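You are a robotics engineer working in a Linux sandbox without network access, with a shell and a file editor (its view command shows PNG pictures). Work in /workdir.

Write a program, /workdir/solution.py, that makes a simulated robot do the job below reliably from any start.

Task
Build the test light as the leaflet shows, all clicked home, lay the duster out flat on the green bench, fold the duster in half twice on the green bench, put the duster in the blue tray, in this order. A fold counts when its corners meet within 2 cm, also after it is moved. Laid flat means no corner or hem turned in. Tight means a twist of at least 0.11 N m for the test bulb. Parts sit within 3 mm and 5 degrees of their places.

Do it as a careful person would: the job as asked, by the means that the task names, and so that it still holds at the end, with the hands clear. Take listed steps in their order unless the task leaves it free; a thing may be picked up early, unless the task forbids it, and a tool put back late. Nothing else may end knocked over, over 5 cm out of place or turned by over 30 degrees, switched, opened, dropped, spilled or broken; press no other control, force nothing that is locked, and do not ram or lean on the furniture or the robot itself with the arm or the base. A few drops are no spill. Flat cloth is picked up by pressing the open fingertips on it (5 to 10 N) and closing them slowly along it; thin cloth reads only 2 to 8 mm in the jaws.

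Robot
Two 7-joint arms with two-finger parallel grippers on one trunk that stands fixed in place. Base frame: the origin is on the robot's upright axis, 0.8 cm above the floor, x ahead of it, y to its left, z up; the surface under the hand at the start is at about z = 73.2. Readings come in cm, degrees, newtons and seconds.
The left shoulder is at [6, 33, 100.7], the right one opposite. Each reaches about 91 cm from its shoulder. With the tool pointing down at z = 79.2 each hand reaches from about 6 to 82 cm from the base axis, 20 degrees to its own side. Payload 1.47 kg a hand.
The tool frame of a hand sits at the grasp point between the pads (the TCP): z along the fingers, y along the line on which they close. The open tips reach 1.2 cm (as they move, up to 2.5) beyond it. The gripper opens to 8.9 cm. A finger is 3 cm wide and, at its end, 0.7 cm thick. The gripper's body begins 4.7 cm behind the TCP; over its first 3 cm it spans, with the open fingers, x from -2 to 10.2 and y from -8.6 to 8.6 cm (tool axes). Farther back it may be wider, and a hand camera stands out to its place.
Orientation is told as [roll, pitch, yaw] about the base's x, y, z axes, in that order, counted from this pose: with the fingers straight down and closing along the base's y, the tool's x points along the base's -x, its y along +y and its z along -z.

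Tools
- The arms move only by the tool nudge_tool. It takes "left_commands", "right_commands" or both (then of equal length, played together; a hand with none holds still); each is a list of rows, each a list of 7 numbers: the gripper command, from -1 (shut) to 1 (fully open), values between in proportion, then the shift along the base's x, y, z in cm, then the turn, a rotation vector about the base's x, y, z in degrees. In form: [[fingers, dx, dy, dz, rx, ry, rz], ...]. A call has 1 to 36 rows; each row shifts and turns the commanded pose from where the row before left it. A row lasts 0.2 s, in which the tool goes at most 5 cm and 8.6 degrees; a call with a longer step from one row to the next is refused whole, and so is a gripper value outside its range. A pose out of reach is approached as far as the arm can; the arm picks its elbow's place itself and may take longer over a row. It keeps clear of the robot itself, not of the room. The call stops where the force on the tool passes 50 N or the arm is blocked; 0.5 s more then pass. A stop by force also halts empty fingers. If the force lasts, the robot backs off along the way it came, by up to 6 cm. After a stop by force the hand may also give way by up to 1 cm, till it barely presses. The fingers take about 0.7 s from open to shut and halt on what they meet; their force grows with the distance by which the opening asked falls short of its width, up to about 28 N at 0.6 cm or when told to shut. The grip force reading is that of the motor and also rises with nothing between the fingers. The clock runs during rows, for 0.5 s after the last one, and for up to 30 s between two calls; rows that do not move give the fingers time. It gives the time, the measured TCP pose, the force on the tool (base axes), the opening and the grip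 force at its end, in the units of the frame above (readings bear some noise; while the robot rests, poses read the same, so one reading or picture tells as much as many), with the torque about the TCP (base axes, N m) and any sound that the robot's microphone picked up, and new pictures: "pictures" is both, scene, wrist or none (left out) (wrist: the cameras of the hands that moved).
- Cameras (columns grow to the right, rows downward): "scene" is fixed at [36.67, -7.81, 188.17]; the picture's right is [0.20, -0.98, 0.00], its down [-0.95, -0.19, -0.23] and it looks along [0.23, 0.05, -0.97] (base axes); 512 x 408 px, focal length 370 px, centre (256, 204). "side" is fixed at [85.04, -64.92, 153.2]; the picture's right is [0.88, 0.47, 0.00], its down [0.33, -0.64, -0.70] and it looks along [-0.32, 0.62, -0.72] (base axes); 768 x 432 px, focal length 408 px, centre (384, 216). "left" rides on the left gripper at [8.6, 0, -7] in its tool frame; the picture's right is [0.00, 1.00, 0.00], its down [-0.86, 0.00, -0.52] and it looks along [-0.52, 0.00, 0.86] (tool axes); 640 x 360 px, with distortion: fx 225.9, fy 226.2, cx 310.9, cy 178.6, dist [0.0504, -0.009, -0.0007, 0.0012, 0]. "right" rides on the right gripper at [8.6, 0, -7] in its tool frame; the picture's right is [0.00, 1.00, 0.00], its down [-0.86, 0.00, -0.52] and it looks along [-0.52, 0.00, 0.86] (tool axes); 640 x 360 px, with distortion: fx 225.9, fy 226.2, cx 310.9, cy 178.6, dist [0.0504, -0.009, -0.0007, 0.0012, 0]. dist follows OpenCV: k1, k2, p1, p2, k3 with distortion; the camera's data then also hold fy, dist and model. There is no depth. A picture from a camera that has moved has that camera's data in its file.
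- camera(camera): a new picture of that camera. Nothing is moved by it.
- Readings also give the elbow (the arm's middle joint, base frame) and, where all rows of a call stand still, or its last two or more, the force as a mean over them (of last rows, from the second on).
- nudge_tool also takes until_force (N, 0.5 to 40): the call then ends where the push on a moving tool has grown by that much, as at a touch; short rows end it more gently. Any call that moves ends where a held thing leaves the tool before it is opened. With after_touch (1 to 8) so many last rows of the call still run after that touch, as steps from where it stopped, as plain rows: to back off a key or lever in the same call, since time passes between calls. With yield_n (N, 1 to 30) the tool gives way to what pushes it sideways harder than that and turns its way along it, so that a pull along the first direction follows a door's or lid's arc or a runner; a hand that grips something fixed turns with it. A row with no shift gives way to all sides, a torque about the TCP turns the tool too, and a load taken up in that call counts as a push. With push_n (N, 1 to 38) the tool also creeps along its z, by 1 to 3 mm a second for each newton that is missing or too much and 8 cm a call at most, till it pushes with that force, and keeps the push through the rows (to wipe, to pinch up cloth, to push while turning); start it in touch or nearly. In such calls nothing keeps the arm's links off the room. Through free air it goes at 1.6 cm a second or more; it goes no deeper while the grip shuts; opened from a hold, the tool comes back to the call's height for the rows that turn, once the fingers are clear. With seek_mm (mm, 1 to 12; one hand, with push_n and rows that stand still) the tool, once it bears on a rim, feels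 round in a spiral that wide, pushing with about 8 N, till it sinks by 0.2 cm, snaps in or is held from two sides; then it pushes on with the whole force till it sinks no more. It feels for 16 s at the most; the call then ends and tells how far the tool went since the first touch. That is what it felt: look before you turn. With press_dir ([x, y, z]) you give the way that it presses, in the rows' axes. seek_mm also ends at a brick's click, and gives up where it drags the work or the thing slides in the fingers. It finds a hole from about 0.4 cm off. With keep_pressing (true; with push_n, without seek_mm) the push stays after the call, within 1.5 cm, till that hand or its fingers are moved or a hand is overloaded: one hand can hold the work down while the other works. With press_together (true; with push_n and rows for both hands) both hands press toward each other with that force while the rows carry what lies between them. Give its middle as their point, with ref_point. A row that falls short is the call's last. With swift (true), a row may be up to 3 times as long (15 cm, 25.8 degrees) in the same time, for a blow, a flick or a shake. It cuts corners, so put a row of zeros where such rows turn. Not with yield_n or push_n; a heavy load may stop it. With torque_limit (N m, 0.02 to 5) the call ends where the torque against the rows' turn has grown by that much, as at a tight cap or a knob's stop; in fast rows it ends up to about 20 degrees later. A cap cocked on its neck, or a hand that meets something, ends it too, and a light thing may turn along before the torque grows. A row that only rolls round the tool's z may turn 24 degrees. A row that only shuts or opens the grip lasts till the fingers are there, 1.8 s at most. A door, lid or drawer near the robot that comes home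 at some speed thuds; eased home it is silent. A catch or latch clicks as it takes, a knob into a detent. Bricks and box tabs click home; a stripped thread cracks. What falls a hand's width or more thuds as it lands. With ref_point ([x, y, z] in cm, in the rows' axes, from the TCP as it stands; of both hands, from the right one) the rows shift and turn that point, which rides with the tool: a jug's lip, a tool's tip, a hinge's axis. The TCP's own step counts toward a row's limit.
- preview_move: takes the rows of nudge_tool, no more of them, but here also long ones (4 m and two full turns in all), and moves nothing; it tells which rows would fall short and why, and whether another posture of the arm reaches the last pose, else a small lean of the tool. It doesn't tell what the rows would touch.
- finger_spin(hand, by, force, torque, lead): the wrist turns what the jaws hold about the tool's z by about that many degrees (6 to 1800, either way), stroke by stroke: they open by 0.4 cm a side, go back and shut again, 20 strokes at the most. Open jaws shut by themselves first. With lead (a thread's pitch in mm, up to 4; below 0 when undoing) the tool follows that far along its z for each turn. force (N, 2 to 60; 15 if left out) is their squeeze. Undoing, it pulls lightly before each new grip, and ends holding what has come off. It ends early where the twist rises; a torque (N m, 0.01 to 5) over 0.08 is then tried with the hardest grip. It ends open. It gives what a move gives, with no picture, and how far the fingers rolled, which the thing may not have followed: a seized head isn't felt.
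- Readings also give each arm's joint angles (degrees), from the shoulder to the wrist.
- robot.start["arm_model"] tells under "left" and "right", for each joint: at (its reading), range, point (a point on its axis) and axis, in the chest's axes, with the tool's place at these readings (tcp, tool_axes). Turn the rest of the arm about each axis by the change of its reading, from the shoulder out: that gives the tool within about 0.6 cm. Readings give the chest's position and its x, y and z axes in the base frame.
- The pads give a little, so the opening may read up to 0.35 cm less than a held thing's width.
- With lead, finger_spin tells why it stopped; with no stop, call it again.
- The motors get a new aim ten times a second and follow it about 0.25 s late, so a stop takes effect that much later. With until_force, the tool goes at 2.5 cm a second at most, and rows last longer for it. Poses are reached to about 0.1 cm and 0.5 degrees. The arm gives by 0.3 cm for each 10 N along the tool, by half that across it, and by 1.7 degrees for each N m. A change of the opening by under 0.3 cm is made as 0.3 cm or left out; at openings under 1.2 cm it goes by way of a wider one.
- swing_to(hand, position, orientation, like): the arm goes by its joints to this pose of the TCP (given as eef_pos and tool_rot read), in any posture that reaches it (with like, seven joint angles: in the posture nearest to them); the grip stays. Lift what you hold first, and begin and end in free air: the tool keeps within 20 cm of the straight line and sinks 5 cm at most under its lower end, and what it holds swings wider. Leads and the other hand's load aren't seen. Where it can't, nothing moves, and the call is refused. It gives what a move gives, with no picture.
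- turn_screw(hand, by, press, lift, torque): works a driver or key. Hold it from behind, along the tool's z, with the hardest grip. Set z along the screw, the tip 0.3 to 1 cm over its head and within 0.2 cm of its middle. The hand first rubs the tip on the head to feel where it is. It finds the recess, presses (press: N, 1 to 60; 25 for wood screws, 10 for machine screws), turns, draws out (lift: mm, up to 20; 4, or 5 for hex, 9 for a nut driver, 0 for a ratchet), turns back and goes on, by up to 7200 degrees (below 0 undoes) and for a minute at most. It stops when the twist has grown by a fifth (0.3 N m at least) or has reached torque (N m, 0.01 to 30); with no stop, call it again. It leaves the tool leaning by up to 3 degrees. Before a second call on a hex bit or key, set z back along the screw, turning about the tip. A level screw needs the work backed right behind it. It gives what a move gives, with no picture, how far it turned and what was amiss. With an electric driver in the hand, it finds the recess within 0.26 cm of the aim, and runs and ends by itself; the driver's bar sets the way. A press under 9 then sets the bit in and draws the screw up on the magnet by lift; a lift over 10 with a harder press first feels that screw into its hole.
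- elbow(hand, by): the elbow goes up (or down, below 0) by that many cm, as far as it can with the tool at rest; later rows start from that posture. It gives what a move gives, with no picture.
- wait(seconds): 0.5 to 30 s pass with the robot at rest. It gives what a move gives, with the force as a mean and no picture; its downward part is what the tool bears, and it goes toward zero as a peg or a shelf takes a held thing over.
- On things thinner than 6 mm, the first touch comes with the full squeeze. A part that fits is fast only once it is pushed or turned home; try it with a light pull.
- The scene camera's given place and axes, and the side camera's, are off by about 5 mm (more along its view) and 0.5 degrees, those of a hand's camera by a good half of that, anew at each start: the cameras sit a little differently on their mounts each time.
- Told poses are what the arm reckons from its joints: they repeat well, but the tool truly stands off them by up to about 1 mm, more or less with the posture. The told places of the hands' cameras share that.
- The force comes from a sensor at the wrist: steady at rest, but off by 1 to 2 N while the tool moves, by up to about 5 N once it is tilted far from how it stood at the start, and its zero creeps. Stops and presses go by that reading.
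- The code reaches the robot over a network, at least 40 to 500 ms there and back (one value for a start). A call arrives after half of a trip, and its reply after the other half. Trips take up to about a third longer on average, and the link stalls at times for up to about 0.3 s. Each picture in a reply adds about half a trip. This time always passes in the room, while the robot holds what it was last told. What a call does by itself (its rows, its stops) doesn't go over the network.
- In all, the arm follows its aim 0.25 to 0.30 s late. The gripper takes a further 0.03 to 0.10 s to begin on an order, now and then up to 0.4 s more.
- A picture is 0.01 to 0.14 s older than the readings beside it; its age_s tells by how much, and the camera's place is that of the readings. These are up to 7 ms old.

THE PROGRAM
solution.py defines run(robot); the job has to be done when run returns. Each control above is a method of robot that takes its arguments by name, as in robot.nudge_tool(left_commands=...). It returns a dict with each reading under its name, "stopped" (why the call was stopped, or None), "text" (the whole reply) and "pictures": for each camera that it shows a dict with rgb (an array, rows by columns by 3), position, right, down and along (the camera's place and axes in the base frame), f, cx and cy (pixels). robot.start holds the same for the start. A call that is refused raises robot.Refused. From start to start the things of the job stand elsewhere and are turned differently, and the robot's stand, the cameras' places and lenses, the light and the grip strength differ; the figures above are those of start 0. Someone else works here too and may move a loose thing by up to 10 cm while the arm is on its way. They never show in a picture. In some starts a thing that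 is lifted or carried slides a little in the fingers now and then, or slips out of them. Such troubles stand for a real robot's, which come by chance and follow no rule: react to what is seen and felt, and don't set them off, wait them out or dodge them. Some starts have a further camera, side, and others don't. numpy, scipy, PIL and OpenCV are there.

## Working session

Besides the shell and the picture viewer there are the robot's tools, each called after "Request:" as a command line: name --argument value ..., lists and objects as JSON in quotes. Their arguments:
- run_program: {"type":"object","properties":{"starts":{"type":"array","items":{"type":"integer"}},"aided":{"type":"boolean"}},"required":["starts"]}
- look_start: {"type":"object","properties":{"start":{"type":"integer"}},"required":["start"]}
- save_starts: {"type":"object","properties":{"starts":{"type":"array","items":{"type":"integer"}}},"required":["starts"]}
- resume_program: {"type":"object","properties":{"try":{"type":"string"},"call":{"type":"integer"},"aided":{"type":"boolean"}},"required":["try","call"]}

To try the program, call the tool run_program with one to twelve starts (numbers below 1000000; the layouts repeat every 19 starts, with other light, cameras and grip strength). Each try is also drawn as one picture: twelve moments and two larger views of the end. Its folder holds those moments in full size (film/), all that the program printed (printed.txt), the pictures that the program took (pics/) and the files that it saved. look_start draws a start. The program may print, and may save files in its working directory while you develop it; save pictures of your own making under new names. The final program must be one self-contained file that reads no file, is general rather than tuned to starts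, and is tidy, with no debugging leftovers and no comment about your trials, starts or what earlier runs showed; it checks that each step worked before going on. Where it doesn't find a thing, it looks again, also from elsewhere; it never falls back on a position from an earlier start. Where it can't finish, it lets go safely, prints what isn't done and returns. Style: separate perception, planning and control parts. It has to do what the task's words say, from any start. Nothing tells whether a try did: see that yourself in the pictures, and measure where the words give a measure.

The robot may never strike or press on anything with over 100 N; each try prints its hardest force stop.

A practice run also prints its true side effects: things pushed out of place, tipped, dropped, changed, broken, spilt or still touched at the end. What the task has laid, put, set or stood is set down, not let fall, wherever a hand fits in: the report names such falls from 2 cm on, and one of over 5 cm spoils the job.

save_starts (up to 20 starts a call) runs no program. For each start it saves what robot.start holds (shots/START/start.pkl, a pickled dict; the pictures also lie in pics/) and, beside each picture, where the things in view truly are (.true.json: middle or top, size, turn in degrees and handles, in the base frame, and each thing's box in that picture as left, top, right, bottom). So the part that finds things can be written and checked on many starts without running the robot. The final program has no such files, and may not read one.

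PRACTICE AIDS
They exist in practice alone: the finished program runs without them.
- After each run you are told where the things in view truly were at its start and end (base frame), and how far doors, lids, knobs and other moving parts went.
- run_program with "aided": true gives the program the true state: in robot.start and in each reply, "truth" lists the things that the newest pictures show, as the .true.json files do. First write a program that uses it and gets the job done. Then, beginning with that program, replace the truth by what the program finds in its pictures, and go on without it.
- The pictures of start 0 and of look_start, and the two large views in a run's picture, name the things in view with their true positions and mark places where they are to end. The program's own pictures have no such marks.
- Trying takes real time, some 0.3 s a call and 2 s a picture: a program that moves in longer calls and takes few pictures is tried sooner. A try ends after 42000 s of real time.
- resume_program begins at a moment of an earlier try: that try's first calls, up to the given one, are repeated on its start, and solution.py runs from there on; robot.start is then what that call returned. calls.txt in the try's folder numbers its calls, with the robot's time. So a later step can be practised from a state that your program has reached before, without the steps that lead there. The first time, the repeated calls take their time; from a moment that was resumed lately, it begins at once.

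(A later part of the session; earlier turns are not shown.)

```bash
cd /workdir && for d in runs/074_start*; do echo -n "${d##*t}: "; grep -E "pinch\[.*,|f1 " $d/log.txt | head -2 | grep -oE "pinch\[[^]]*\]|f1 [0-9.]+" | tr '\n' ' '; done; echo; cat > dev/v.py <<'E'
def flip(f,d,roll,inset=1.0,w=2.8,side=1.7,far=True,zr=3,short=3.6):
    C=d.corners(); held,free=(C[1],C[0]) if far else C; along=unit((free-held).sum(0)); ac=unit(held[0]-held[1]); S=f.scene.space(); st=[]
    for h,a,b,s in zip(f.cell.hands,held,free,(-1,1)):
        a=a+s*side*ac; b=b+s*side*ac; p=a+inset*along; L=length(b-p); u=unit(b-p)
        way=np.array([(0,.4,0),(1,3,0),(6,8,0),(L/2-1.5,11,roll/3),(L-9,7,roll*2/3),(L-short,zr,roll),(L,6,0)])
        A=[attitude(bearing(ac),-along*r) for r in way[:,2]]
        P=tips_at(at_height(p+np.outer(way[:,0],u),way[:,1]),np.array(A),1.3); st.append(P)
    lay=Lay(f.cell.hands,np.stack(st,1),along,w,0); t=f.pinch(d,lay,6,(.1,1.3))
    t.move(*lay.stations[1:6],step=1.8); rel(f,'end %s'%[h.opening for h in t.hands])
    t.fingers(2.2,3.4,4.6,4.6,slide=at_height(.3*along,0)); rel(f,'open'); shot(f,'s',2)
    t.move(lay.stations[6]); rel(f,'off'); shot(f,'off',6); f.folds=[-along]; f.last_seen=free.mean(0)-7*along; return f.look()
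def exp(robot):
    f=begin(robot,'074_start10/c101'); d=f.look(); d=flip(f,d,35,1.55,3.9,2.0,short=4.8); f.fold_second(d); f.look()
E
./build.sh dev/trace.py dev/x1.py dev/y.py dev/v.py; python -c "
import pickle;d=pickle.load(open('shots/0/start.pkl','rb'));print(d['arm_model']['left']['range'])"
```

```text
1: pinch[0.36, 0.36] f1 1.84 10: pinch[0.2, 0.23] f1 0.36 11: pinch[0.22, 0.22] f1 1.85 14: pinch[0.24, 0.24] f1 0.95 17: pinch[0.2, 0.32] f1 0.59 26: pinch[0.24, 0.24] f1 0.93 29: pinch[0.25, 0.29] f1 1.51 30: pinch[0.21, 0.24] f1 1.71 33: pinch[0.23, 0.27] f1 1.62 35: pinch[0.23, 0.21] f1 2.16 36: pinch[0.17, 0.27] f1 1.32 7: 
[[-175.0, 175.0], [-116.0, 118.0], [-175.0, 175.0], [-3.0, 181.0], [-175.0, 175.0], [-95.0, 178.0], [-175.0, 175.0]]
```

Request:
resume_program --try "074_start10" --call 101 --aided true

```text
start 10: the program ran to its end; ended at 289 s after 40 calls; force stops 0; side effects: none; picture: runs/080_start10/film.png
truly, at the start (base frame, cm): skirt ring middle [42.9, -14.4, 73.9], turned -165.0 degrees; bulb holder middle [73.3, -5.7, 75.0], turned 55.0 degrees; test bulb middle [46.6, 0.5, 75.0], turned 160.0 degrees; switch module middle [69.5, -13.2, 74.2], turned 115.0 degrees; fuse bridge middle [62.4, 3.1, 73.7], turned 36.0 degrees; pilot neon middle [49.5, -9.0, 73.7], turned 156.0 degrees; probe terminal middle [60.5, -23.7, 73.7], turned 92.0 degrees; duster middle [54.9, 20.9, 74.7], its own corners [[49.1, 29.4, 73.1], [50.1, 19.6, 73.2], [55.7, 14.1, 75.4], [60.2, 25.5, 73.1]], 30% lying open; green bench top [65.2, -29.4, 73.0], turned -98.0 degrees; blue tray top [61.2, 45.5, 73.4], turned -98.0 degrees; solder reel middle [50.1, -39.3, 77.4], turned -98.0 degrees; folded beige shorts middle [46.5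, -41.3, 75.4], turned -97.0 degrees; folded beige shorts middle [44.5, -42.5, 73.8], turned -100.0 degrees; leaflet middle [89.4, -8.0, 86.3], turned -93.0 degrees; red tape middle [42.4, -46.7, 77.2], turned -98.0 degrees; dish middle [67.5, -47.9, 74.1], turned -98.0 degrees
truly, at the end (base frame, cm): skirt ring middle [42.9, -14.4, 73.9], turned -165.0 degrees; bulb holder middle [73.3, -5.7, 75.0], turned 55.0 degrees; test bulb middle [47.5, -0.3, 75.0], turned -90.0 degrees; switch module middle [69.5, -13.2, 74.2], turned 115.0 degrees; fuse bridge middle [63.0, 1.5, 73.7], turned 1.0 degrees; pilot neon middle [49.5, -9.0, 73.7], turned 156.0 degrees; probe terminal middle [60.5, -23.7, 73.7], turned 92.0 degrees; duster middle [57.2, 26.8, 73.5], its own corners [[49.2, 31.8, 73.1], [52.3, 34.3, 73.1], [55.7, 34.0, 73.1], [54.2, 31.7, 74.4]], 26% lying open; green bench top [65.2, -29.4, 73.0], turned -98.0 degrees; blue tray top [61.2, 45.5, 73.4], turned -98.0 degrees; red tape middle [42.4, -46.7, 77.2], turned -98.0 degrees; folded beige shorts middle [46.5, -41.3, 75.4], turned -97.0 degrees; solder reel middle [50.1, -39.3, 77.4], turned -98.0 degrees; folded beige shorts middle [44.5, -42.5, 73.8], turned -100.0 degrees; blue tray middle [61.2, 45.5, 74.4], turned -98.0 degrees; dish middle [67.5, -47.9, 74.1], turned -98.0 degrees
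```

```bash
cd /workdir && ./l.sh 1 | cut -c1-200; python dev/shots.py 080
```

```text
= 080_start10
look 10 f0 0.97 v1 1 a0.98 -5.7 28.5 
 lay -1. -0.1 94 0 94 0 c0.0
 pinch0.23 0.23 al 23.5 23.5 -1.1 -1.3 ac -14.1 13.4 13.8 -13.3 z 0.1 0.2 0.1 0.1
 end 0.23 0.23 al 3.1 3.2 -1.6 -0.7 ac -14.3 13.2 14.1 -13.6 z 0.1 0.2 2.0 2.0
 open al 1.6 1.8 -2.1 -1.6 ac -14.2 13.3 14.0 -13.5 z 0.1 0.1 0.8 1.0
 off al -1.7 -1.4 -5.4 -4.9 ac -14.2 13.3 14.0 -13.5 z 0.1 0.1 0.8 1.0
look 10 f1 4.09 v3 1 a0.90 -11.3 28.1 11.9 12.3 27.8 27.7 -6.0 -6.4 -2.4 -2.7 14.2 -13.3 -14.1 13.5
 lay -0. -1. 4 0 c0.1
 order 2 1 0 3
 before al 15.0 14.3 -13.2 -12.5 ac -1.3 -5.3 -4.8 -1.6 z 0.8 0.1 0.1 1.0
 pinch0.47 al 12.0 10.6 -9.6 -9.4 ac -3.4 -7.0 -6.4 -2.6 z 0.5 0.2 0.1 0.6
 down al -11.9 -11.8 -8.8 -9.4 ac -2.3 -5.7 -8.4 -3.3 z 0.1 0.1 0.1 1.3
look 10 f2 6.86 v5 0 a1.01 -3.4 36.3 10.8 12.1  9.8 13.6 -1.8 -5.2 -8.3 -3.3 6.7 7.0 4.5 4.4
```

View /workdir/m.png

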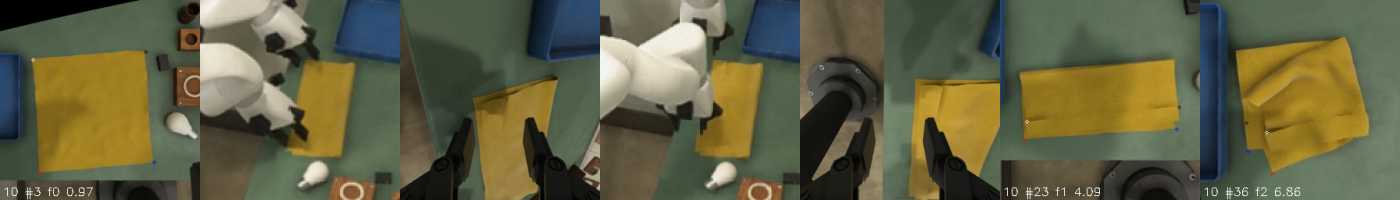

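```bash
cd /workdir; sed -i 's/attitude(bearing(ac),/attitude(bearing(-s*ac),/; s/d=flip(f,d,35,1.55,3.9,2.0,short=4.8)/d=flip(f,d,35,1,2.8,6.3,short=3.8)/' dev/v.py; ./build.sh dev/trace.py dev/x1.py dev/y.py dev/v.py
```

```text
(no output)
```

Request:
resume_program --try "074_start10" --call 101 --aided true

```text
start 10: the program ran to its end; ended at 209 s after 9 calls; force stops 0; side effects: none; picture: runs/081_start10/film.png
truly, at the start (base frame, cm): skirt ring middle [42.9, -14.4, 73.9], turned -165.0 degrees; bulb holder middle [73.3, -5.7, 75.0], turned 55.0 degrees; test bulb middle [46.6, 0.5, 75.0], turned 160.0 degrees; switch module middle [69.5, -13.2, 74.2], turned 115.0 degrees; fuse bridge middle [62.4, 3.1, 73.7], turned 36.0 degrees; pilot neon middle [49.5, -9.0, 73.7], turned 156.0 degrees; probe terminal middle [60.5, -23.7, 73.7], turned 92.0 degrees; duster middle [54.9, 20.9, 74.7], its own corners [[49.1, 29.4, 73.1], [50.1, 19.6, 73.2], [55.7, 14.1, 75.4], [60.2, 25.5, 73.1]], 30% lying open; green bench top [65.2, -29.4, 73.0], turned -98.0 degrees; blue tray top [61.2, 45.5, 73.4], turned -98.0 degrees; solder reel middle [50.1, -39.3, 77.4], turned -98.0 degrees; folded beige shorts middle [46.5, -41.3, 75.4], turned -97.0 degrees; folded beige shorts middle [44.5, -42.5, 73.8], turned -100.0 degrees; leaflet middle [89.4, -8.0, 86.3], turned -93.0 degrees; red tape middle [42.4, -46.7, 77.2], turned -98.0 degrees; dish middle [67.5, -47.9, 74.1], turned -98.0 degrees
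truly, at the end (base frame, cm): skirt ring middle [42.9, -14.4, 73.9], turned -165.0 degrees; bulb holder middle [73.3, -5.7, 75.0], turned 55.0 degrees; test bulb middle [47.5, -0.3, 75.0], turned -90.0 degrees; switch module middle [69.5, -13.2, 74.2], turned 115.0 degrees; fuse bridge middle [63.0, 1.5, 73.7], turned 1.0 degrees; pilot neon middle [49.5, -9.0, 73.7], turned 156.0 degrees; probe terminal middle [60.5, -23.7, 73.7], turned 92.0 degrees; duster middle [54.1, 19.7, 73.1], its own corners [[41.2, 34.5, 73.1], [39.8, 7.0, 73.2], [66.3, 5.2, 73.5], [68.3, 32.3, 73.2]], 97% lying open; green bench top [65.2, -29.4, 73.0], turned -98.0 degrees; blue tray top [61.2, 45.5, 73.4], turned -98.0 degrees; blue tray middle [61.2, 45.5, 74.4], turned -98.0 degrees; red tape middle [42.4, -46.7, 77.2], turned -98.0 degrees; folded beige shorts middle [46.5, -41.3, 75.4], turned -97.0 degrees; solder reel middle [50.1, -39.3, 77.4], turned -98.0 degrees; folded beige shorts middle [44.5, -42.5, 73.8], turned -100.0 degrees; dish middle [67.5, -47.9, 74.1], turned -98.0 degrees
```

```bash
cd /workdir && ./l.sh 1 | cut -c1-200; python dev/shots.py 081
```

```text
= 081_start10
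look 10 f0 0.97 v1 1 a0.98 -5.7 28.5 
 lay -1. -0.1 94 0 -85 0 c0.0
EXC 
e "solution.py" line 2206 in pinch
=_pfdlay*a; return t
e "solution.py" line 2034 in pinch
and.travelspace raisedpose 5 lay.width
~~~~~~~~~~^^^^^^^^^^^^^^^^^^^^^^^^^^^^^^^^^^^
e "solution.py" line 1454 in travel
elf.followspace space.routeself goal opening or self.opening load direct=True load
 ~~~~~~~~~~~^^^^^^^^^^^^^^^^^^^^^^^^^^^^^^^^^^^^^^^^^^^^^^^^^^^^^^^^
e "solution.py" line 879 in route
aise Mishap"there is no clear way for the hand"
path>.Mishap: there is no clear way for the hand
```

View /workdir/m.png

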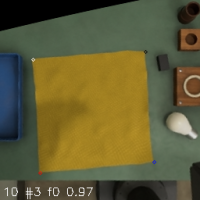

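```bash
cd /workdir && sed -i 's/attitude(bearing(-s\*ac),/attitude(bearing(ac),/; s/        a=a+s\*side\*ac;/        side=side if s<0 else 1.7; a=a+s*side*ac;/' dev/v.py; ./build.sh dev/trace.py dev/x1.py dev/y.py dev/v.py
```

```text
(no output)
```

Request:
resume_program --try "074_start10" --call 101 --aided true

```text
start 10: the program ran to its end; ended at 284 s after 40 calls; force stops 0; side effects: none; picture: runs/082_start10/film.png
truly, at the start (base frame, cm): skirt ring middle [42.9, -14.4, 73.9], turned -165.0 degrees; bulb holder middle [73.3, -5.7, 75.0], turned 55.0 degrees; test bulb middle [46.6, 0.5, 75.0], turned 160.0 degrees; switch module middle [69.5, -13.2, 74.2], turned 115.0 degrees; fuse bridge middle [62.4, 3.1, 73.7], turned 36.0 degrees; pilot neon middle [49.5, -9.0, 73.7], turned 156.0 degrees; probe terminal middle [60.5, -23.7, 73.7], turned 92.0 degrees; duster middle [54.9, 20.9, 74.7], its own corners [[49.1, 29.4, 73.1], [50.1, 19.6, 73.2], [55.7, 14.1, 75.4], [60.2, 25.5, 73.1]], 30% lying open; green bench top [65.2, -29.4, 73.0], turned -98.0 degrees; blue tray top [61.2, 45.5, 73.4], turned -98.0 degrees; solder reel middle [50.1, -39.3, 77.4], turned -98.0 degrees; folded beige shorts middle [46.5, -41.3, 75.4], turned -97.0 degrees; folded beige shorts middle [44.5, -42.5, 73.8], turned -100.0 degrees; leaflet middle [89.4, -8.0, 86.3], turned -93.0 degrees; red tape middle [42.4, -46.7, 77.2], turned -98.0 degrees; dish middle [67.5, -47.9, 74.1], turned -98.0 degrees
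truly, at the end (base frame, cm): skirt ring middle [42.9, -14.4, 73.9], turned -165.0 degrees; bulb holder middle [73.3, -5.7, 75.0], turned 55.0 degrees; test bulb middle [47.5, -0.3, 75.0], turned -90.0 degrees; switch module middle [69.5, -13.2, 74.2], turned 115.0 degrees; fuse bridge middle [63.0, 1.5, 73.7], turned 1.0 degrees; pilot neon middle [49.5, -9.0, 73.7], turned 156.0 degrees; probe terminal middle [60.5, -23.7, 73.7], turned 92.0 degrees; duster middle [57.9, 26.3, 73.4], its own corners [[53.0, 33.6, 73.4], [52.1, 34.0, 73.2], [51.6, 34.1, 73.1], [52.3, 32.2, 73.5]], 27% lying open; green bench top [65.2, -29.4, 73.0], turned -98.0 degrees; blue tray top [61.2, 45.5, 73.4], turned -98.0 degrees; red tape middle [42.4, -46.7, 77.2], turned -98.0 degrees; folded beige shorts middle [46.5, -41.3, 75.4], turned -97.0 degrees; solder reel middle [50.1, -39.3, 77.4], turned -98.0 degrees; folded beige shorts middle [44.5, -42.5, 73.8], turned -100.0 degrees; blue tray middle [61.2, 45.5, 74.4], turned -98.0 degrees; dish middle [67.5, -47.9, 74.1], turned -98.0 degrees
```

```bash
cd /workdir && ./l.sh 1 | cut -c1-200
```

```text
= 082_start10
look 10 f0 0.97 v1 1 a0.98 -5.7 28.5 
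 lay -1. -0.1 94 0 94 0 c0.0
 pinch0.2 0.23 al 24.7 24.7 0.0 -2.4 ac -16.3 11.2 11.5 -14.6 z 0.1 0.2 0.3 0.1
 end 0.2 0.23 al 2.8 2.8 -0.4 -0.5 ac -16.5 10.9 11.8 -15.4 z 0.1 0.2 2.8 3.9
 open al 1.3 1.4 0.2 1.9 ac -16.5 10.9 11.9 -15.6 z 0.1 0.1 1.6 0.7
 off al -0.7 -0.7 -1.9 -0.2 ac -16.4 11.1 12.0 -15.4 z 0.1 0.1 1.6 0.7
look 10 f1 2.17 v3 1 a0.98 -11.6 28.1 13.3 13.2 27.9 27.5 -6.3 -7.0 -5.7 -6.9 14.2 -13.2 -14.2 13.3
 lay -0. -1. 5 0 c0.1
 order 2 1 0 3
 before al 15.0 14.1 -13.4 -12.5 ac -4.3 -5.5 -4.9 -5.5 z 1.6 0.1 0.1 0.7
 pinch0.43 al 11.9 10.9 -10.6 -9.4 ac -5.6 -6.5 -4.9 -5.2 z 1.5 0.1 0.1 1.3
 down al -11.4 -11.4 -11.1 -9.6 ac -6.5 -6.0 -5.1 -5.5 z 0.1 0.2 0.4 0.4
look 10 f2 2.06 v5 1 a1.06 -2.7 35.6 13.8 13.8 14.1 14.3 -7.1 -6.6 -5.7 -6.3 6.9 6.9 6.6 5.1
```

```bash
cd /workdir; cat > /tmp/a.py <<'E'
import sys; sys.path.insert(0,'dev')
from pv import *
import re
for r in sorted(glob.glob('runs/07[45]_start*')):
    L=open(r+'/log.txt').read()
    m=re.search(r'look \d+ #(\d+) f0 ([\d.]+) v(\d+) 1 ',L)
    if not m: continue
    v=loadv(glob.glob(f'{r}/v/{int(m[3])-1:03d}*')[0]); d=Outline.find([v],'yellow',.15,(-26,-10),(30,60))
    if len(d.hidden): continue
    T=apply(inverse(v.d['frame']),v.d['truth']['duster']['own_corners']); C=d.corners().reshape(4,2)
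    i=[np.argmin(length(T[:,:2]-c)) for c in C]
    print(r[-8:],*[(c-T[j,:2]).round(1) for c,j in zip(C,i)],T[i,2].round(1))
E
python /tmp/a.py
```

```text
4_start1 [ 0.5 -0.2] [0.2 0.4] [-0.2 -0.3] [-0.2  0.1] [ 0.   0.2 -0.1  0.1]
_start10 [ 0.1 -0.2] [0.2 0.3] [-0.4  0.1] [-0.2  0.4] [0.1 0.2 0.2 0.5]
_start11 [ 0.4 -0.3] [0.5 0.2] [-0.4 -0.2] [0. 0.] [ 0.2 -0.  -0.   0.3]
_start26 [ 0.3 -0.2] [0.3 0. ] [-0.3 -0.2] [-0.1  0.4] [-0.2  0.4  0.2 -0.2]
_start29 [ 0.3 -0.5] [0.4 0.2] [-0.4 -0.2] [-0.1  0.4] [0.  0.1 0.3 0. ]
_start30 [ 0.1 -0.3] [0.1 0.5] [-0.2 -0.2] [0.1 0.3] [ 0.1 -0.1 -0.1  0.3]
_start33 [ 0.3 -0.2] [ 0.1 -0.1] [-0.  -0.2] [-0.2  0. ] [0.1 0.4 0.3 0.4]
5_start1 [ 0.4 -0.1] [0.  0.5] [-0.1 -0.5] [-0.3  0. ] [ 0.1  0.3 -0.1  0.1]
_start10 [ 0.3 -0.3] [0.5 0.4] [-0.2  0. ] [-0.   0.4] [0.1 0.3 0.2 0.1]
_start11 [ 0.3 -0.3] [0.3 0.1] [-0.2 -0.2] [-0.2  0.3] [-0.   0.2  0.3 -0. ]
_start14 [ 0.5 -0.1] [0.2 0.2] [ 0.2 -0.7] [-0.4  0. ] [-0.   0.3  0.2 -0. ]
_start26 [ 0.6 -0.2] [0.2 0.2] [ 0.2 -0.3] [-0.3  0.3] [-0.2  0.3  0.3 -0.2]
_start29 [ 0.3 -0.3] [0.4 0.2] [-0.4 -0. ] [-0.2  0.5] [0.  0.1 0.3 0. ]
_start33 [ 0.3 -0.2] [0.2 0.1] [ 0.1 -0.3] [-0.2  0. ] [0.  0.4 0.2 0.2]
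5_start7 [ 0.2 -0.4] [ 0.5 -0.1] [ 0.2 -0.5] [0.  0.3] [0.1 0.1 0.1 0.1]
```

```bash
cd /workdir && python - <<'E'
import sys; sys.path.insert(0,'dev')
from ed import *
sub('80','def pinch(self, duster, lay, push, thickness):','def pinch(self, duster, lay, push, thickness, slide=(0, 0, 0)):')
sub('80','1.2, 7), 0, push=push)','1.2, 7), 0, 0, slide=slide, push=push)')
E
sed -i 's/t=f.pinch(d,lay,6,(.1,1.3))/t=f.pinch(d,lay,6,(.1,1.3),at_height(-along\/2,0))/; s/6.3,short=3.8)/6.3,far=False,short=3.8)/' dev/v.py; ./build.sh dev/trace.py dev/x1.py dev/y.py dev/v.py
```

```text
(no output)
```

Request:
resume_program --try "074_start10" --call 101 --aided true

```text
start 10: the program ran to its end; ended at 242 s after 28 calls; force stops 0; side effects: none; picture: runs/083_start10/film.png
truly, at the start (base frame, cm): skirt ring middle [42.9, -14.4, 73.9], turned -165.0 degrees; bulb holder middle [73.3, -5.7, 75.0], turned 55.0 degrees; test bulb middle [46.6, 0.5, 75.0], turned 160.0 degrees; switch module middle [69.5, -13.2, 74.2], turned 115.0 degrees; fuse bridge middle [62.4, 3.1, 73.7], turned 36.0 degrees; pilot neon middle [49.5, -9.0, 73.7], turned 156.0 degrees; probe terminal middle [60.5, -23.7, 73.7], turned 92.0 degrees; duster middle [54.9, 20.9, 74.7], its own corners [[49.1, 29.4, 73.1], [50.1, 19.6, 73.2], [55.7, 14.1, 75.4], [60.2, 25.5, 73.1]], 30% lying open; green bench top [65.2, -29.4, 73.0], turned -98.0 degrees; blue tray top [61.2, 45.5, 73.4], turned -98.0 degrees; solder reel middle [50.1, -39.3, 77.4], turned -98.0 degrees; folded beige shorts middle [46.5, -41.3, 75.4], turned -97.0 degrees; folded beige shorts middle [44.5, -42.5, 73.8], turned -100.0 degrees; leaflet middle [89.4, -8.0, 86.3], turned -93.0 degrees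; red tape middle [42.4, -46.7, 77.2], turned -98.0 degrees; dish middle [67.5, -47.9, 74.1], turned -98.0 degrees
truly, at the end (base frame, cm): skirt ring middle [42.9, -14.4, 73.9], turned -165.0 degrees; bulb holder middle [73.3, -5.7, 75.0], turned 55.0 degrees; test bulb middle [47.5, -0.3, 75.0], turned -90.0 degrees; switch module middle [69.5, -13.2, 74.2], turned 115.0 degrees; fuse bridge middle [63.0, 1.5, 73.7], turned 1.0 degrees; pilot neon middle [49.5, -9.0, 73.7], turned 156.0 degrees; probe terminal middle [60.5, -23.7, 73.7], turned 92.0 degrees; duster middle [58.4, 19.2, 73.5], its own corners [[56.9, 30.6, 78.2], [54.4, 6.7, 73.5], [65.8, 5.3, 73.5], [67.3, 32.5, 73.2]], 53% lying open; green bench top [65.2, -29.4, 73.0], turned -98.0 degrees; blue tray top [61.2, 45.5, 73.4], turned -98.0 degrees; red tape middle [42.4, -46.7, 77.2], turned -98.0 degrees; folded beige shorts middle [46.5, -41.3, 75.4], turned -97.0 degrees; solder reel middle [50.1, -39.3, 77.4], turned -98.0 degrees; folded beige shorts middle [44.5, -42.5, 73.8], turned -100.0 degrees; dish middle [67.5, -47.9, 74.1], turned -98.0 degrees; grey shorts middle [45.4, -83.5, 76.4], its own corners (two of the hem, then the upper outer ends) [[41.1, -81.8, 73.2], [40.1, -94.8, 73.2], [50.4, -96.2, 73.6], [55.1, -81.9, 73.3]], the middle of its top edge [46.4, -91.3, 73.2], 18% lying open
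```

```bash
cd /workdir && ./l.sh 1 | cut -c1-200; sed -n 1,148p src/45_space.py
```

```text
= 083_start10
look 10 f0 0.97 v1 1 a0.98 -5.7 28.5 
 lay 1. 0.1 95 0 95 0 c0.0
 pinch0.2 0.23 al 1.2 0.2 23.9 23.8 ac 11.5 -11.3 -11.5 15.8 z 3.0 0.1 0.5 0.2
 SHORT right hand out of reach approached as far as the arm can: row 14 row 14: the arm is stretched; short by 0.3 cm and 1.0 degrees
 end 0.2 0.23 al 1.9 -0.2 9.7 9.4 ac 14.2 -11.3 -11.4 15.9 z 7.8 7.6 0.5 0.2
 SHORT right hand out of reach approached as far as the arm can: row 1 row 1: the arm is stretched; short by 0.6 cm and 0.0 degrees
 open al -1.1 -2.1 9.3 9.0 ac 13.4 -10.7 -11.3 15.9 z 5.2 0.5 0.5 0.2
 off al -11.0 -11.9 -0.4 -0.7 ac 13.2 -10.8 -11.4 15.8 z 5.2 0.5 0.5 0.2
look 10 f1 11.69 v3 0 a1.05 -0.1 28.5 14.4 13.2 26.9 2.  3.1 4.8 -6.6 -7.3 -11.4 12.6 13.6 -13.6
class Space:
    """The obstacles on the bench and the wall beside it, and ways for a hand among them."""

    def __init__(self, points, wall):
        self.points, self.wall = points.astype(np.float32), wall
        self.tree = cKDTree(points)

    def clearance(self, poses, opening, load=None):
        """Distance of the gripper and its load (points in the tool frame) from the obstacles, up to 3 cm."""
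        boxes = gripper_boxes(opening).astype(np.float32)
        middles, halves = boxes.mean(1)[:, None], np.diff(boxes, axis=1) / 2
        bulk = np.concatenate([box(*corners) * [1, side, 1] for corners in boxes[2:] for side in (1, -1)])
        gaps = []
        for pose in poses:
            outline = apply(pose, bulk)
            gap = min(3.0, 3 * outline[:, 2].min(), self.wall - 1 - outline[:, 1].max())
            local = (self.points - pose[:3, 3].astype(np.float32)) @ pose[:3, :3].astype(np.float32)
            local[:, 1] = np.abs(local[:, 1])
            local = local[(local[:, 2] < 5.5) & (local[:, 1] < 11.5) & (np.abs(local[:, 0] - 3) < 12)]
            beyond = np.abs(local - middles) - halves
            gap = (length(np.maximum(beyond, 0)) + np.minimum(beyond.max(-1), 0)).min(initial=gap)
            if load is not None:
                carried = apply(pose, load)
                gap = min(gap, carried[:, 2].min(), self.tree.query(carried, distance_upper_bound=3)[0].min())
            gaps.append(gap)
        return np.array(gaps)

    def elbow_room(self, hand, joints):
        """How far the arm's middle joints keep from the wall."""
        return self.wall - apply(inverse(hand.frame), hand.arm.chain(joints)[1][:, 2:6])[..., 1].max(1)

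    def strain(self, hand, poses):
        """A cost for holding each pose: it grows near the arm's limits and is infinite beyond them."""
        joints, reached = hand.arm.solve(hand.frame @ np.asarray(poses))
        spare = np.minimum(joints - hand.arm.low, hand.arm.high - joints)
        spare[:, 3] = np.minimum(joints[:, 3] - 33, 172 - joints[:, 3])
        cost = np.sum(np.maximum(30 - spare, 0) ** 2, 1) / 300
        return np.where(reached & (spare[:, 3] > 6) & (self.elbow_room(hand, joints) > 12.5), cost, np.inf)

    def best(self, hand, options, costs, opening, margin, roomy=1.0, lowest=np.inf):
        """Index and cost of the cheapest option (a list of poses) that the hand reaches clear of everything."""
        options, costs = np.asarray(options), np.asarray(costs, float)
        order, choice = np.argsort(costs), None
        for first in range(0, len(order), 40):
            batch = order[first:first + 40]
            batch = batch[costs[batch] < lowest]
            if not len(batch):
                break
            strains = self.strain(hand, options[batch].reshape(-1, 4, 4)).reshape(len(batch), -1).max(1)
            for index, cost in zip(batch, costs[batch] + strains):
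                if cost < lowest:
                    gap = self.clearance(options[index], opening).min()
                    cost += 3 * max(roomy - gap, 0)
                    if gap >= margin and cost < lowest:
                        choice, lowest = index, cost
        return choice, lowest

    def passable(self, hand, postures, opening, margin, load=None):
        """Whether the hand keeps clear of the obstacles, and the elbow of the wall, in all the postures."""
        if postures is None:
            return False
        room, poses = self.elbow_room(hand, postures), inverse(hand.frame) @ hand.arm.chain(postures)[0]
        return room.min() > min(12, room[0] - 0.3) and self.clearance(poses, opening, load).min() >= margin

    def ways_up(self, hand, pose, joints, opening, load):
        """Poses in free air that the hand gets to from `pose` in a straight line, each with its usual posture."""
        margin = min(1.0, self.clearance([pose], opening, load)[0] - 0.25)
        inward, ways = at_height(-heading(hand.outward(pose[:3, 3])), 0), []
        for rise in [0] + [level - pose[2, 3] for level in (9, 12, 15, 19, 23, 28) if level > pose[2, 3] + 1]:
            for slant in (0, 0.3, -0.3, 0.8):
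                top = shifted(pose, rise * (UP + slant * inward))
                postures = hand.arm.follow(joints, hand.frame @ np.array(hand.way(pose, top, 1.5)))
                if self.passable(hand, postures, opening, margin, load):
                    ways.append((top, postures[-1]))
                    break
        return [way for way in ways if self.clearance(way[:1], opening, load)[0] > 2]

    def can_swing(self, hand, start, end, load):
        """Whether the way by the joints is clear between two stops, each a pose with its posture."""
        count = int(np.abs(start[1] - end[1]).max() / 7 + length((start[0] - end[0])[:3, 3]) / 3) + 2
        return self.passable(hand, np.linspace(start[1], end[1], count), hand.opening, 2, load)

    def detours(self, hand, goal):
        """Stops in the free air nearer to the shoulder, halfway round to the goal."""
        outwards = np.array([hand.outward(pose[:3, 3]) for pose in (hand.aim, goal)])
        roll = wrap([azimuth_and_lean(pose)[0] for pose in (hand.aim, goal)] - outwards).mean()
        poses = np.array([pose_of(at_height(hand.shoulder[:2] + heading(outward) * reach, 22), attitude(outward + roll))
                          for reach in (48, 40) for outward in (outwards.mean(), *outwards)])
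        return [(pose, posture) for pose, posture, reached in zip(poses, *hand.arm.solve(hand.frame @ poses)) if reached]

    def route(self, hand, goal, opening, load, direct):
        """The stops of the lowest clear way to the goal: straight up to the first, swings to the others, and down."""
        usual, final = hand.arm.solve(hand.frame @ np.array([hand.aim, goal]))[0]
        ups = (self.ways_up(hand, hand.aim, hand.read("joint angles"), hand.opening, load)
               or self.ways_up(hand, hand.aim, usual, hand.opening, load))
        downs = self.ways_up(hand, goal, final, opening, load)
        for stops in sorted(itertools.product(ups, downs), key=lambda stops: sum(pose[2, 3] for pose, _ in stops)):
            if direct and self.can_swing(hand, *stops, load):
                return stops
        for detour in self.detours(hand, goal):
            up, down = (next((end for end in ends if self.can_swing(hand, end, detour, load)), None) for ends in (ups, downs))
            if up and down:
                return up, detour, down
        raise Mishap("there is no clear way for the hand")

    def parking(self, hand):
        """A pose in which the hand is out of the other one's way."""
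        poses = np.array([pose_of(at_height(hand.shoulder[:2] + heading(angle) * reach, 25), attitude(angle))
                          for angle in range(-45, 46, 5) for reach in (38, 45)])
        costs = np.abs(poses[:, 1, 3] - (50 if hand.side == "left" else -42)) / 5 + np.maximum(poses[:, 0, 3] + 12, 0) / 8
        choice, _ = self.best(hand, poses[:, None], costs, FULL_OPENING, 2.5)
        if choice is None:
            raise Mishap("there is no room to park the hand")
        return poses[choice]

    def hides(self, eyes, target):
        """Whether an obstacle stands between each eye and the target."""
        lines = target + unit(eyes - target)[:, None] * np.arange(1.5, 14, 0.5)[:, None]
        return self.tree.query(lines, distance_upper_bound=1)[0].min(1) < 0.9

    def viewpoint(self, hand, points, distance, direction=UP, roll=None):
        """A tool pose from which the camera sees the points, from about that distance and direction."""
        target = np.mean(points, 0)
        outward, camera = hand.outward(target), hand.camera_model()
        unhidden = cv2.erode(camera.unhidden, np.ones((15, 15), np.uint8))
        sights = unit([(x, y, 1) for x in (0, -0.4, 0.4) for y in (-0.2, -0.42, 0.03)]) @ hand.mount[:3, :3].T
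        present = wrap(azimuth_and_lean(hand.aim)[0] - outward)
        poses, costs = [], []
        for azimuth in range(-140, 141, 20):
            side, away = heading(outward + azimuth), heading(outward)
            turning = abs(azimuth - present) / 150 if roll is None else abs(azimuth - roll) / 25
            for lean, sight, far in itertools.product((0 * side, 18 * side, 35 * side, -15 * side, 20 * away, 38 * away),
                                                      sights, (1, 1.25)):
                rotation = attitude(outward + azimuth, lean)
                ray = rotation @ sight
                poses.append(pose_of(target - ray * distance * far - rotation @ hand.mount[:3, 3], rotation))
                costs.append(turning + length(lean) / 70 + 12 * length(ray + unit(direction)) ** 2 + 5 * (far - 1)
                             + abs(sight[1]))
        poses, costs = np.array(poses), np.array(costs)
        seen = camera.sample(unhidden, (np.asarray(points) - poses[:, None, :3, 3]) @ poses[:, :3, :3]).mean(1)
        costs += 3 * self.hides((poses @ hand.mount)[:, :3, 3], target) + 40 * (1 - seen)
        costs[poses[:, 2, 3] < 6] = np.inf
        choice, _ = self.best(hand, poses[:, None], costs, FULL_OPENING, 1.5)
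        if choice is None:
            raise Mishap("the hand's camera can't be brought there")
        return poses[choice]
```

```bash
cd /workdir && cat > /tmp/a.py <<'E'
import sys; sys.path.insert(0,'dev')
from pv import *
ims=[]
for r in ('077','079','082'):
    v=loadv(glob.glob(f'runs/{r}_start10/v/002*')[0]); print(v.eye)
    im=v.sample(v.rgb,at_height(grid((-22,11),(-13,45),1/30),.2))[::-1,::-1,::-1].astype(float)
    ims.append(np.clip((im-im[60:120].mean((0,1)))*2.5+im[60:120].mean((0,1)),0,255).astype(np.uint8))
cv2.imwrite('m.png',np.vstack(ims))
E
python /tmp/a.py
```

```text
[-12.15  29.77  43.69]
[-12.15  29.79  43.7 ]
[-12.15  29.83  43.65]
```

View /workdir/m.png

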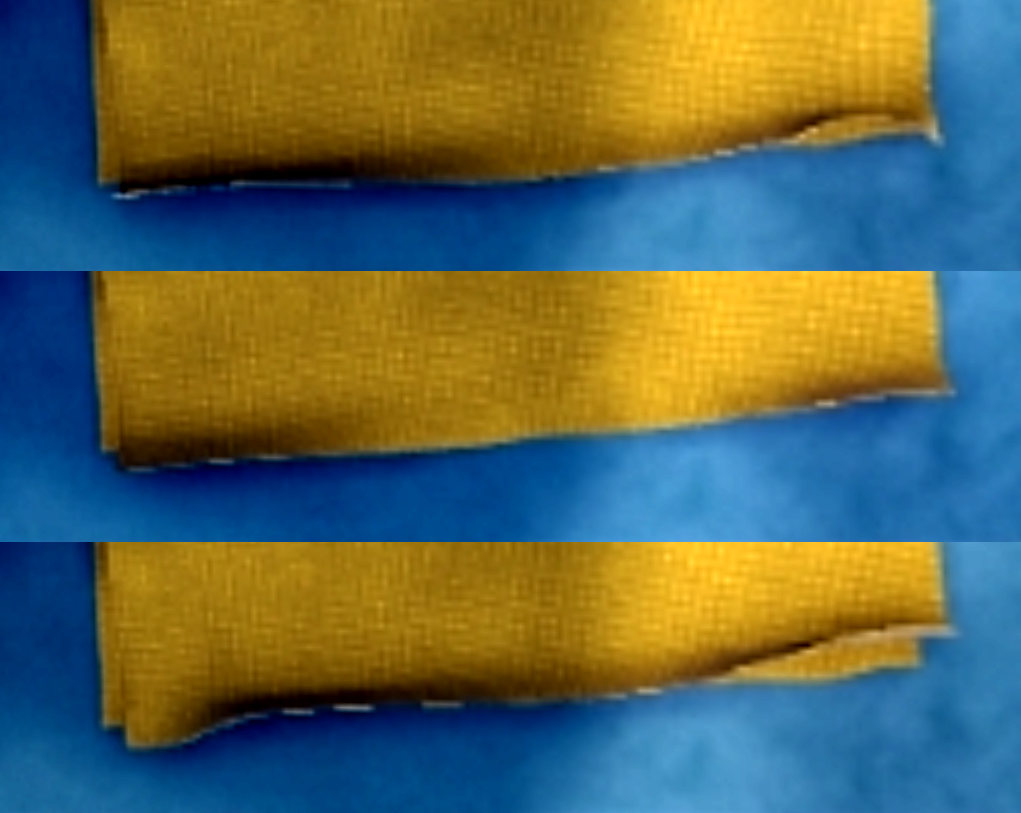

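```bash
cd /workdir && cat > dev/v.py <<'E'
def flip(f,d,roll,inset=1.0,w=2.8,side=1.5,far=True,zr=3,short=3.6):
    C=d.corners(); held,free=(C[1],C[0]) if far else C; along=unit((free-held).sum(0)); ac=unit(held[0]-held[1]); S=f.scene.space(); st=[]
    for h,a,b,s in zip(f.cell.hands,held,free,(-1,1)):
        a=a+s*side*ac; b=b+s*side*ac; p=a+inset*along; L=length(b-p); u=unit(b-p)
        way=np.array([(0,.4,0),(L/2-2,11,roll/3),(L-8,7.5,roll*2/3),(L-short,zr,roll),(L,6,0)])
        A=[attitude(bearing(ac),-along*r) for r in way[:,2]]
        P=tips_at(at_height(p+np.outer(way[:,0],u),way[:,1]),np.array(A),1.3); st.append(P)
    lay=Lay(f.cell.hands,np.stack(st,1),along,w,0); t=f.pinch(d,lay,6,(.1,1.3),at_height(-along/2,0)); t0=f.cell.link.reading['clock']
    rows=[]; t.play=lambda r,**k:rows.extend(r) or ''
    t.move(*lay.stations[1:4],step=4.99); t.fingers(3.1,3.1); del t.play; t.play(rows); rel(f,'open %d rows'%len(rows))
    t.move(lay.stations[4]); rel(f,'off')
    for _ in range(2): f.cell.link.call('wait',seconds=30); f.hand.view(); rel(f,'waited')
    f.folds=[-along]; f.last_seen=free.mean(0)-7*along; return f.look()
def exp(robot):
    f=begin(robot,'074_start10/c101'); d=f.look(); d=flip(f,d,25); f.fold_second(d); f.look()
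E
./build.sh dev/trace.py dev/x1.py dev/y.py dev/v.py
```

```text
(no output)
```

Request:
resume_program --try "074_start10" --call 101 --aided true

```text
start 10: the program ran to its end; ended at 352 s after 43 calls; force stops 0; side effects: none; picture: runs/084_start10/film.png
truly, at the start (base frame, cm): skirt ring middle [42.9, -14.4, 73.9], turned -165.0 degrees; bulb holder middle [73.3, -5.7, 75.0], turned 55.0 degrees; test bulb middle [46.6, 0.5, 75.0], turned 160.0 degrees; switch module middle [69.5, -13.2, 74.2], turned 115.0 degrees; fuse bridge middle [62.4, 3.1, 73.7], turned 36.0 degrees; pilot neon middle [49.5, -9.0, 73.7], turned 156.0 degrees; probe terminal middle [60.5, -23.7, 73.7], turned 92.0 degrees; duster middle [54.9, 20.9, 74.7], its own corners [[49.1, 29.4, 73.1], [50.1, 19.6, 73.2], [55.7, 14.1, 75.4], [60.2, 25.5, 73.1]], 30% lying open; green bench top [65.2, -29.4, 73.0], turned -98.0 degrees; blue tray top [61.2, 45.5, 73.4], turned -98.0 degrees; solder reel middle [50.1, -39.3, 77.4], turned -98.0 degrees; folded beige shorts middle [46.5, -41.3, 75.4], turned -97.0 degrees; folded beige shorts middle [44.5, -42.5, 73.8], turned -100.0 degrees; leaflet middle [89.4, -8.0, 86.3], turned -93.0 degrees; red tape middle [42.4, -46.7, 77.2], turned -98.0 degrees; dish middle [67.5, -47.9, 74.1], turned -98.0 degrees
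truly, at the end (base frame, cm): skirt ring middle [42.9, -14.4, 73.9], turned -165.0 degrees; bulb holder middle [73.3, -5.7, 75.0], turned 55.0 degrees; test bulb middle [47.5, -0.3, 75.0], turned -90.0 degrees; switch module middle [69.5, -13.2, 74.2], turned 115.0 degrees; fuse bridge middle [63.0, 1.5, 73.7], turned 1.0 degrees; pilot neon middle [49.5, -9.0, 73.7], turned 156.0 degrees; probe terminal middle [60.5, -23.7, 73.7], turned 92.0 degrees; duster middle [57.7, 26.1, 73.6], its own corners [[50.8, 33.2, 73.2], [50.9, 32.2, 73.2], [51.3, 31.8, 73.1], [51.9, 31.4, 74.8]], 25% lying open; green bench top [65.2, -29.4, 73.0], turned -98.0 degrees; blue tray top [61.2, 45.5, 73.4], turned -98.0 degrees; red tape middle [42.4, -46.7, 77.2], turned -98.0 degrees; folded beige shorts middle [46.5, -41.3, 75.4], turned -97.0 degrees; solder reel middle [50.1, -39.3, 77.4], turned -98.0 degrees; folded beige shorts middle [44.5, -42.5, 73.8], turned -100.0 degrees; blue tray middle [61.2, 45.5, 74.4], turned -98.0 degrees; dish middle [67.5, -47.9, 74.1], turned -98.0 degrees
```

```bash
cd /workdir && ./l.sh 1 | cut -c1-200
```

```text
= 084_start10
look 10 f0 0.97 v1 1 a0.98 -5.7 28.5 
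 lay -1. -0.1 94 0 94 0 c0.0
 pinch0.23 0.23 al 24.2 24.2 0.1 -0.1 ac -14.0 13.5 13.5 -13.1 z 0.1 0.2 1.6 0.1
 open 9 rows al 4.7 5.0 0.8 2.1 ac -14.2 13.3 13.5 -13.2 z 0.1 0.3 2.7 1.7
 off al 1.4 1.6 -0.7 -1.2 ac -14.1 13.4 14.1 -13.1 z 0.1 0.3 1.0 1.7
 waited al 1.4 1.7 -0.7 -1.1 ac -14.1 13.4 14.0 -13.1 z 0.1 0.3 1.0 1.7
 waited al 1.4 1.7 -0.7 -1.1 ac -14.1 13.4 14.0 -13.1 z 0.1 0.3 1.0 1.7
look 10 f1 3.17 v5 1 a1.03 -13.3 27.9 13.4 14.  27.1 27.7 -7.2 -7.1 -4.8 -4.7 14.0 -13.4 -14.1 13.1
 lay -0. -1. 3 0 c0.1
 order 2 1 0 3
 before al 15.1 14.5 -13.0 -12.1 ac -3.5 -5.8 -5.9 -3.3 z 1.0 0.3 0.1 1.7
 pinch0.62 al 12.1 12.0 -10.8 -9.6 ac -2.3 -3.8 -6.3 -3.3 z 0.9 0.2 0.1 1.6
 before al 14.0 14.0 -13.4 -12.8 ac -2.0 -3.4 -6.0 -3.5 z 0.9 0.3 0.1 1.6
 pinch0.31 al 10.6 10.5 -10.1 -8.9 ac -4.2 -5.5 -6.9 -4.5 z 1.1 0.3 0.1 1.6
 down al -9.0 -9.4 -10.2 -8.8 ac -6.3 -6.9 -7.1 -5.3 z 0.2 0.3 0.4 1.8
look 10 f2 2.65 v7 1 a0.96 -3. 35.5 13.7 12.4 12.9 13.3 -6.5 -6.9 -7.0 -5.9 5.3 5.7 6.7 4.9
```

```bash
cd /workdir; cp dev/v.py dev/flip0.py; cat > dev/v.py <<'E'
def exp(robot):
    f=begin(robot,'074_start10/c101'); f.hand.view(); t=Team(*f.cell.hands); S=f.scene.space()
    def r(tag):
        C=corners(f.hand.frame); d=lambda i,j:length(C[i]-C[j]); log(tag,np.array([d(0,1),d(1,2),d(2,3),d(3,0),d(0,2)/2**.5,d(1,3)/2**.5]),[h.force.round(1) for h in t.hands])
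    for i,j in ((3,1),(0,2),(3,1),(3,2)):
        C=corners(f.hand.frame)[:,:2]; u=unit(C[i]-C[j]); P=[tips_at(at_height(C[k]+3.5*unit(C.mean(0)-C[k]),.4),attitude(70),1.5) for k in (i,j)]
        for h,p in zip(t.hands,P): h.travel(S,raised(p,4),1.5); h.rest()
        t.move(P,step=2); r('before %d%d'%(i,j))
        t.play([[h.row(np.eye(4),pose_of(at_height(u*s*k,0))) for h,s in zip(t.hands,(1,-1))] for k in [0]*4+[.2]*5+[0]*3],push=6); r(' pulled')
        t.move([raised(h.pose,4) for h in t.hands],step=2); r(' after')
E
./build.sh dev/trace.py dev/x1.py dev/y.py dev/v.py
```

```text
(no output)
```

Request:
resume_program --try "074_start10" --call 101 --aided true

```text
start 10: the program ran to its end; ended at 266 s after 37 calls; force stops 0; side effects: none; picture: runs/085_start10/film.png
truly, at the start (base frame, cm): skirt ring middle [42.9, -14.4, 73.9], turned -165.0 degrees; bulb holder middle [73.3, -5.7, 75.0], turned 55.0 degrees; test bulb middle [46.6, 0.5, 75.0], turned 160.0 degrees; switch module middle [69.5, -13.2, 74.2], turned 115.0 degrees; fuse bridge middle [62.4, 3.1, 73.7], turned 36.0 degrees; pilot neon middle [49.5, -9.0, 73.7], turned 156.0 degrees; probe terminal middle [60.5, -23.7, 73.7], turned 92.0 degrees; duster middle [54.9, 20.9, 74.7], its own corners [[49.1, 29.4, 73.1], [50.1, 19.6, 73.2], [55.7, 14.1, 75.4], [60.2, 25.5, 73.1]], 30% lying open; green bench top [65.2, -29.4, 73.0], turned -98.0 degrees; blue tray top [61.2, 45.5, 73.4], turned -98.0 degrees; solder reel middle [50.1, -39.3, 77.4], turned -98.0 degrees; folded beige shorts middle [46.5, -41.3, 75.4], turned -97.0 degrees; folded beige shorts middle [44.5, -42.5, 73.8], turned -100.0 degrees; leaflet middle [89.4, -8.0, 86.3], turned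 -93.0 degrees; red tape middle [42.4, -46.7, 77.2], turned -98.0 degrees; dish middle [67.5, -47.9, 74.1], turned -98.0 degrees
truly, at the end (base frame, cm): skirt ring middle [42.9, -14.4, 73.9], turned -165.0 degrees; bulb holder middle [73.3, -5.7, 75.0], turned 55.0 degrees; test bulb middle [47.5, -0.3, 75.0], turned -90.0 degrees; switch module middle [69.5, -13.2, 74.2], turned 115.0 degrees; fuse bridge middle [63.0, 1.5, 73.7], turned 1.0 degrees; pilot neon middle [49.5, -9.0, 73.7], turned 156.0 degrees; probe terminal middle [60.5, -23.7, 73.7], turned 92.0 degrees; duster middle [55.0, 19.6, 73.1], its own corners [[42.8, 34.4, 73.1], [39.7, 7.1, 73.3], [66.8, 4.8, 73.2], [69.8, 32.2, 73.2]], 97% lying open; green bench top [65.2, -29.4, 73.0], turned -98.0 degrees; blue tray top [61.2, 45.5, 73.4], turned -98.0 degrees; blue tray middle [61.2, 45.5, 74.4], turned -98.0 degrees; leaflet middle [89.4, -8.0, 86.3], turned -93.0 degrees
```

```bash
cd /workdir && ./l.sh 1 | cut -c1-200
```

```text
= 085_start10
before 31 27.54 26.56 27.18 27.19 27.28 26.95 array 0.5 0.4 -0.1 array0.2 0.  0. 
 pulled 27.8 27.22 27.44 27.64 26.88 28.16 array-0.8 -1.4 6.7 array1.2 1.3 5.1
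 after 27.4 26.94 27.43 27.34 26.78 27.77 array 0.3 -0.2 -0.3 array 0.1 0.1 -0.1
before 02 27.4 26.94 27.43 27.34 26.78 27.77 array-0.1 0.1 0.  array 0.1 -0.2 -0.3
 pulled 27.65 27.3 27.65 27.4 27.83 27.16 array-0.  -1.1 7.6 array-1.2 1.  6. 
 after 27.57 27.3 27.67 27.19 27.6 27.27 array-0.4 0.  -0.1 array 0.  -0.1 0. 
before 31 27.57 27.3 27.67 27.19 27.6 27.27 array 0.1 -0.1 0.1 array-0.1 -0.2 0. 
 pulled 27.95 27.63 27.55 27.65 26.99 28.39 array-1.3 -1.4 5.6 array0.9 1.3 5.4
 after 27.61 27.24 27.31 27.26 26.94 27.77 array-0.1 -0.2 0.  array 0.  -0.1 0. 
before 32 27.61 27.24 27.31 27.26 26.94 27.77 array-0.2 0.5 0.1 array-0.1 -0.2 0. 
 pulled 27.43 27.08 27.94 27.15 26.97 27.83 array 0.1 -3.3 4.9 array-0.8 3.5 7. 
 after 27.48 27.2 27.56 27.09 26.95 27.71 array0.1 0.  0.4 array-0.1 -0.  0. 
```

```bash
cd /workdir; cat > dev/v.py <<'E'
def flip(f,d,roll,inset=1.0,w=2.8,side=4.6,far=True,zr=2.5,short=3.4,lean=15):
    C=d.corners(); held,free=(C[1],C[0]) if far else C; along=unit((free-held).sum(0)); ac=unit(held[0]-held[1]); S=f.scene.space(); st=[]
    for h,a,b,s in zip(f.cell.hands,held,free,(-1,1)):
        a=a+s*side*ac; b=b+s*side*ac; p=a+inset*along; L=length(b-p); u=unit(b-p)
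        way=np.array([(0,.4,0),(1,3,0),(6,8,0),(L/2-.5,12,roll/3),(L-8,7.5,roll*2/3),(L-short,zr,roll),(L-2,6,0)])
        P,c=cloth_poses(S,h,at_height(p+np.outer(way[:,0],u),way[:,1]),[(bearing(ac),s*ac*lean,0)],w,np.outer(way[:,2],-along)); st.append(P); log(c)
    lay=Lay(f.cell.hands,np.stack(st,1),along,w,0); t=f.pinch(d,lay,6,(.1,1.3),at_height(-along/2,0)); shot(f,'p',2)
    t.move(*lay.stations[1:4],step=1.8); rel(f,'top'); shot(f,'t',4); t.move(*lay.stations[4:6],step=1.8); rel(f,'end %s'%[h.opening for h in t.hands])
    t.fingers(1.3,2.2,3.1,3.1,slide=at_height(.3*along,0)); rel(f,'open')
    t.move(lay.stations[6]); rel(f,'off'); f.folds=[-along]; f.last_seen=free.mean(0)-7*along; return f.look()
def exp(robot):
    f=begin(robot,'074_start10/c101'); d=f.look(); d=flip(f,d,15); f.fold_second(d); f.look()
E
./build.sh dev/trace.py dev/x1.py dev/y.py dev/v.py
```

```text
(no output)
```

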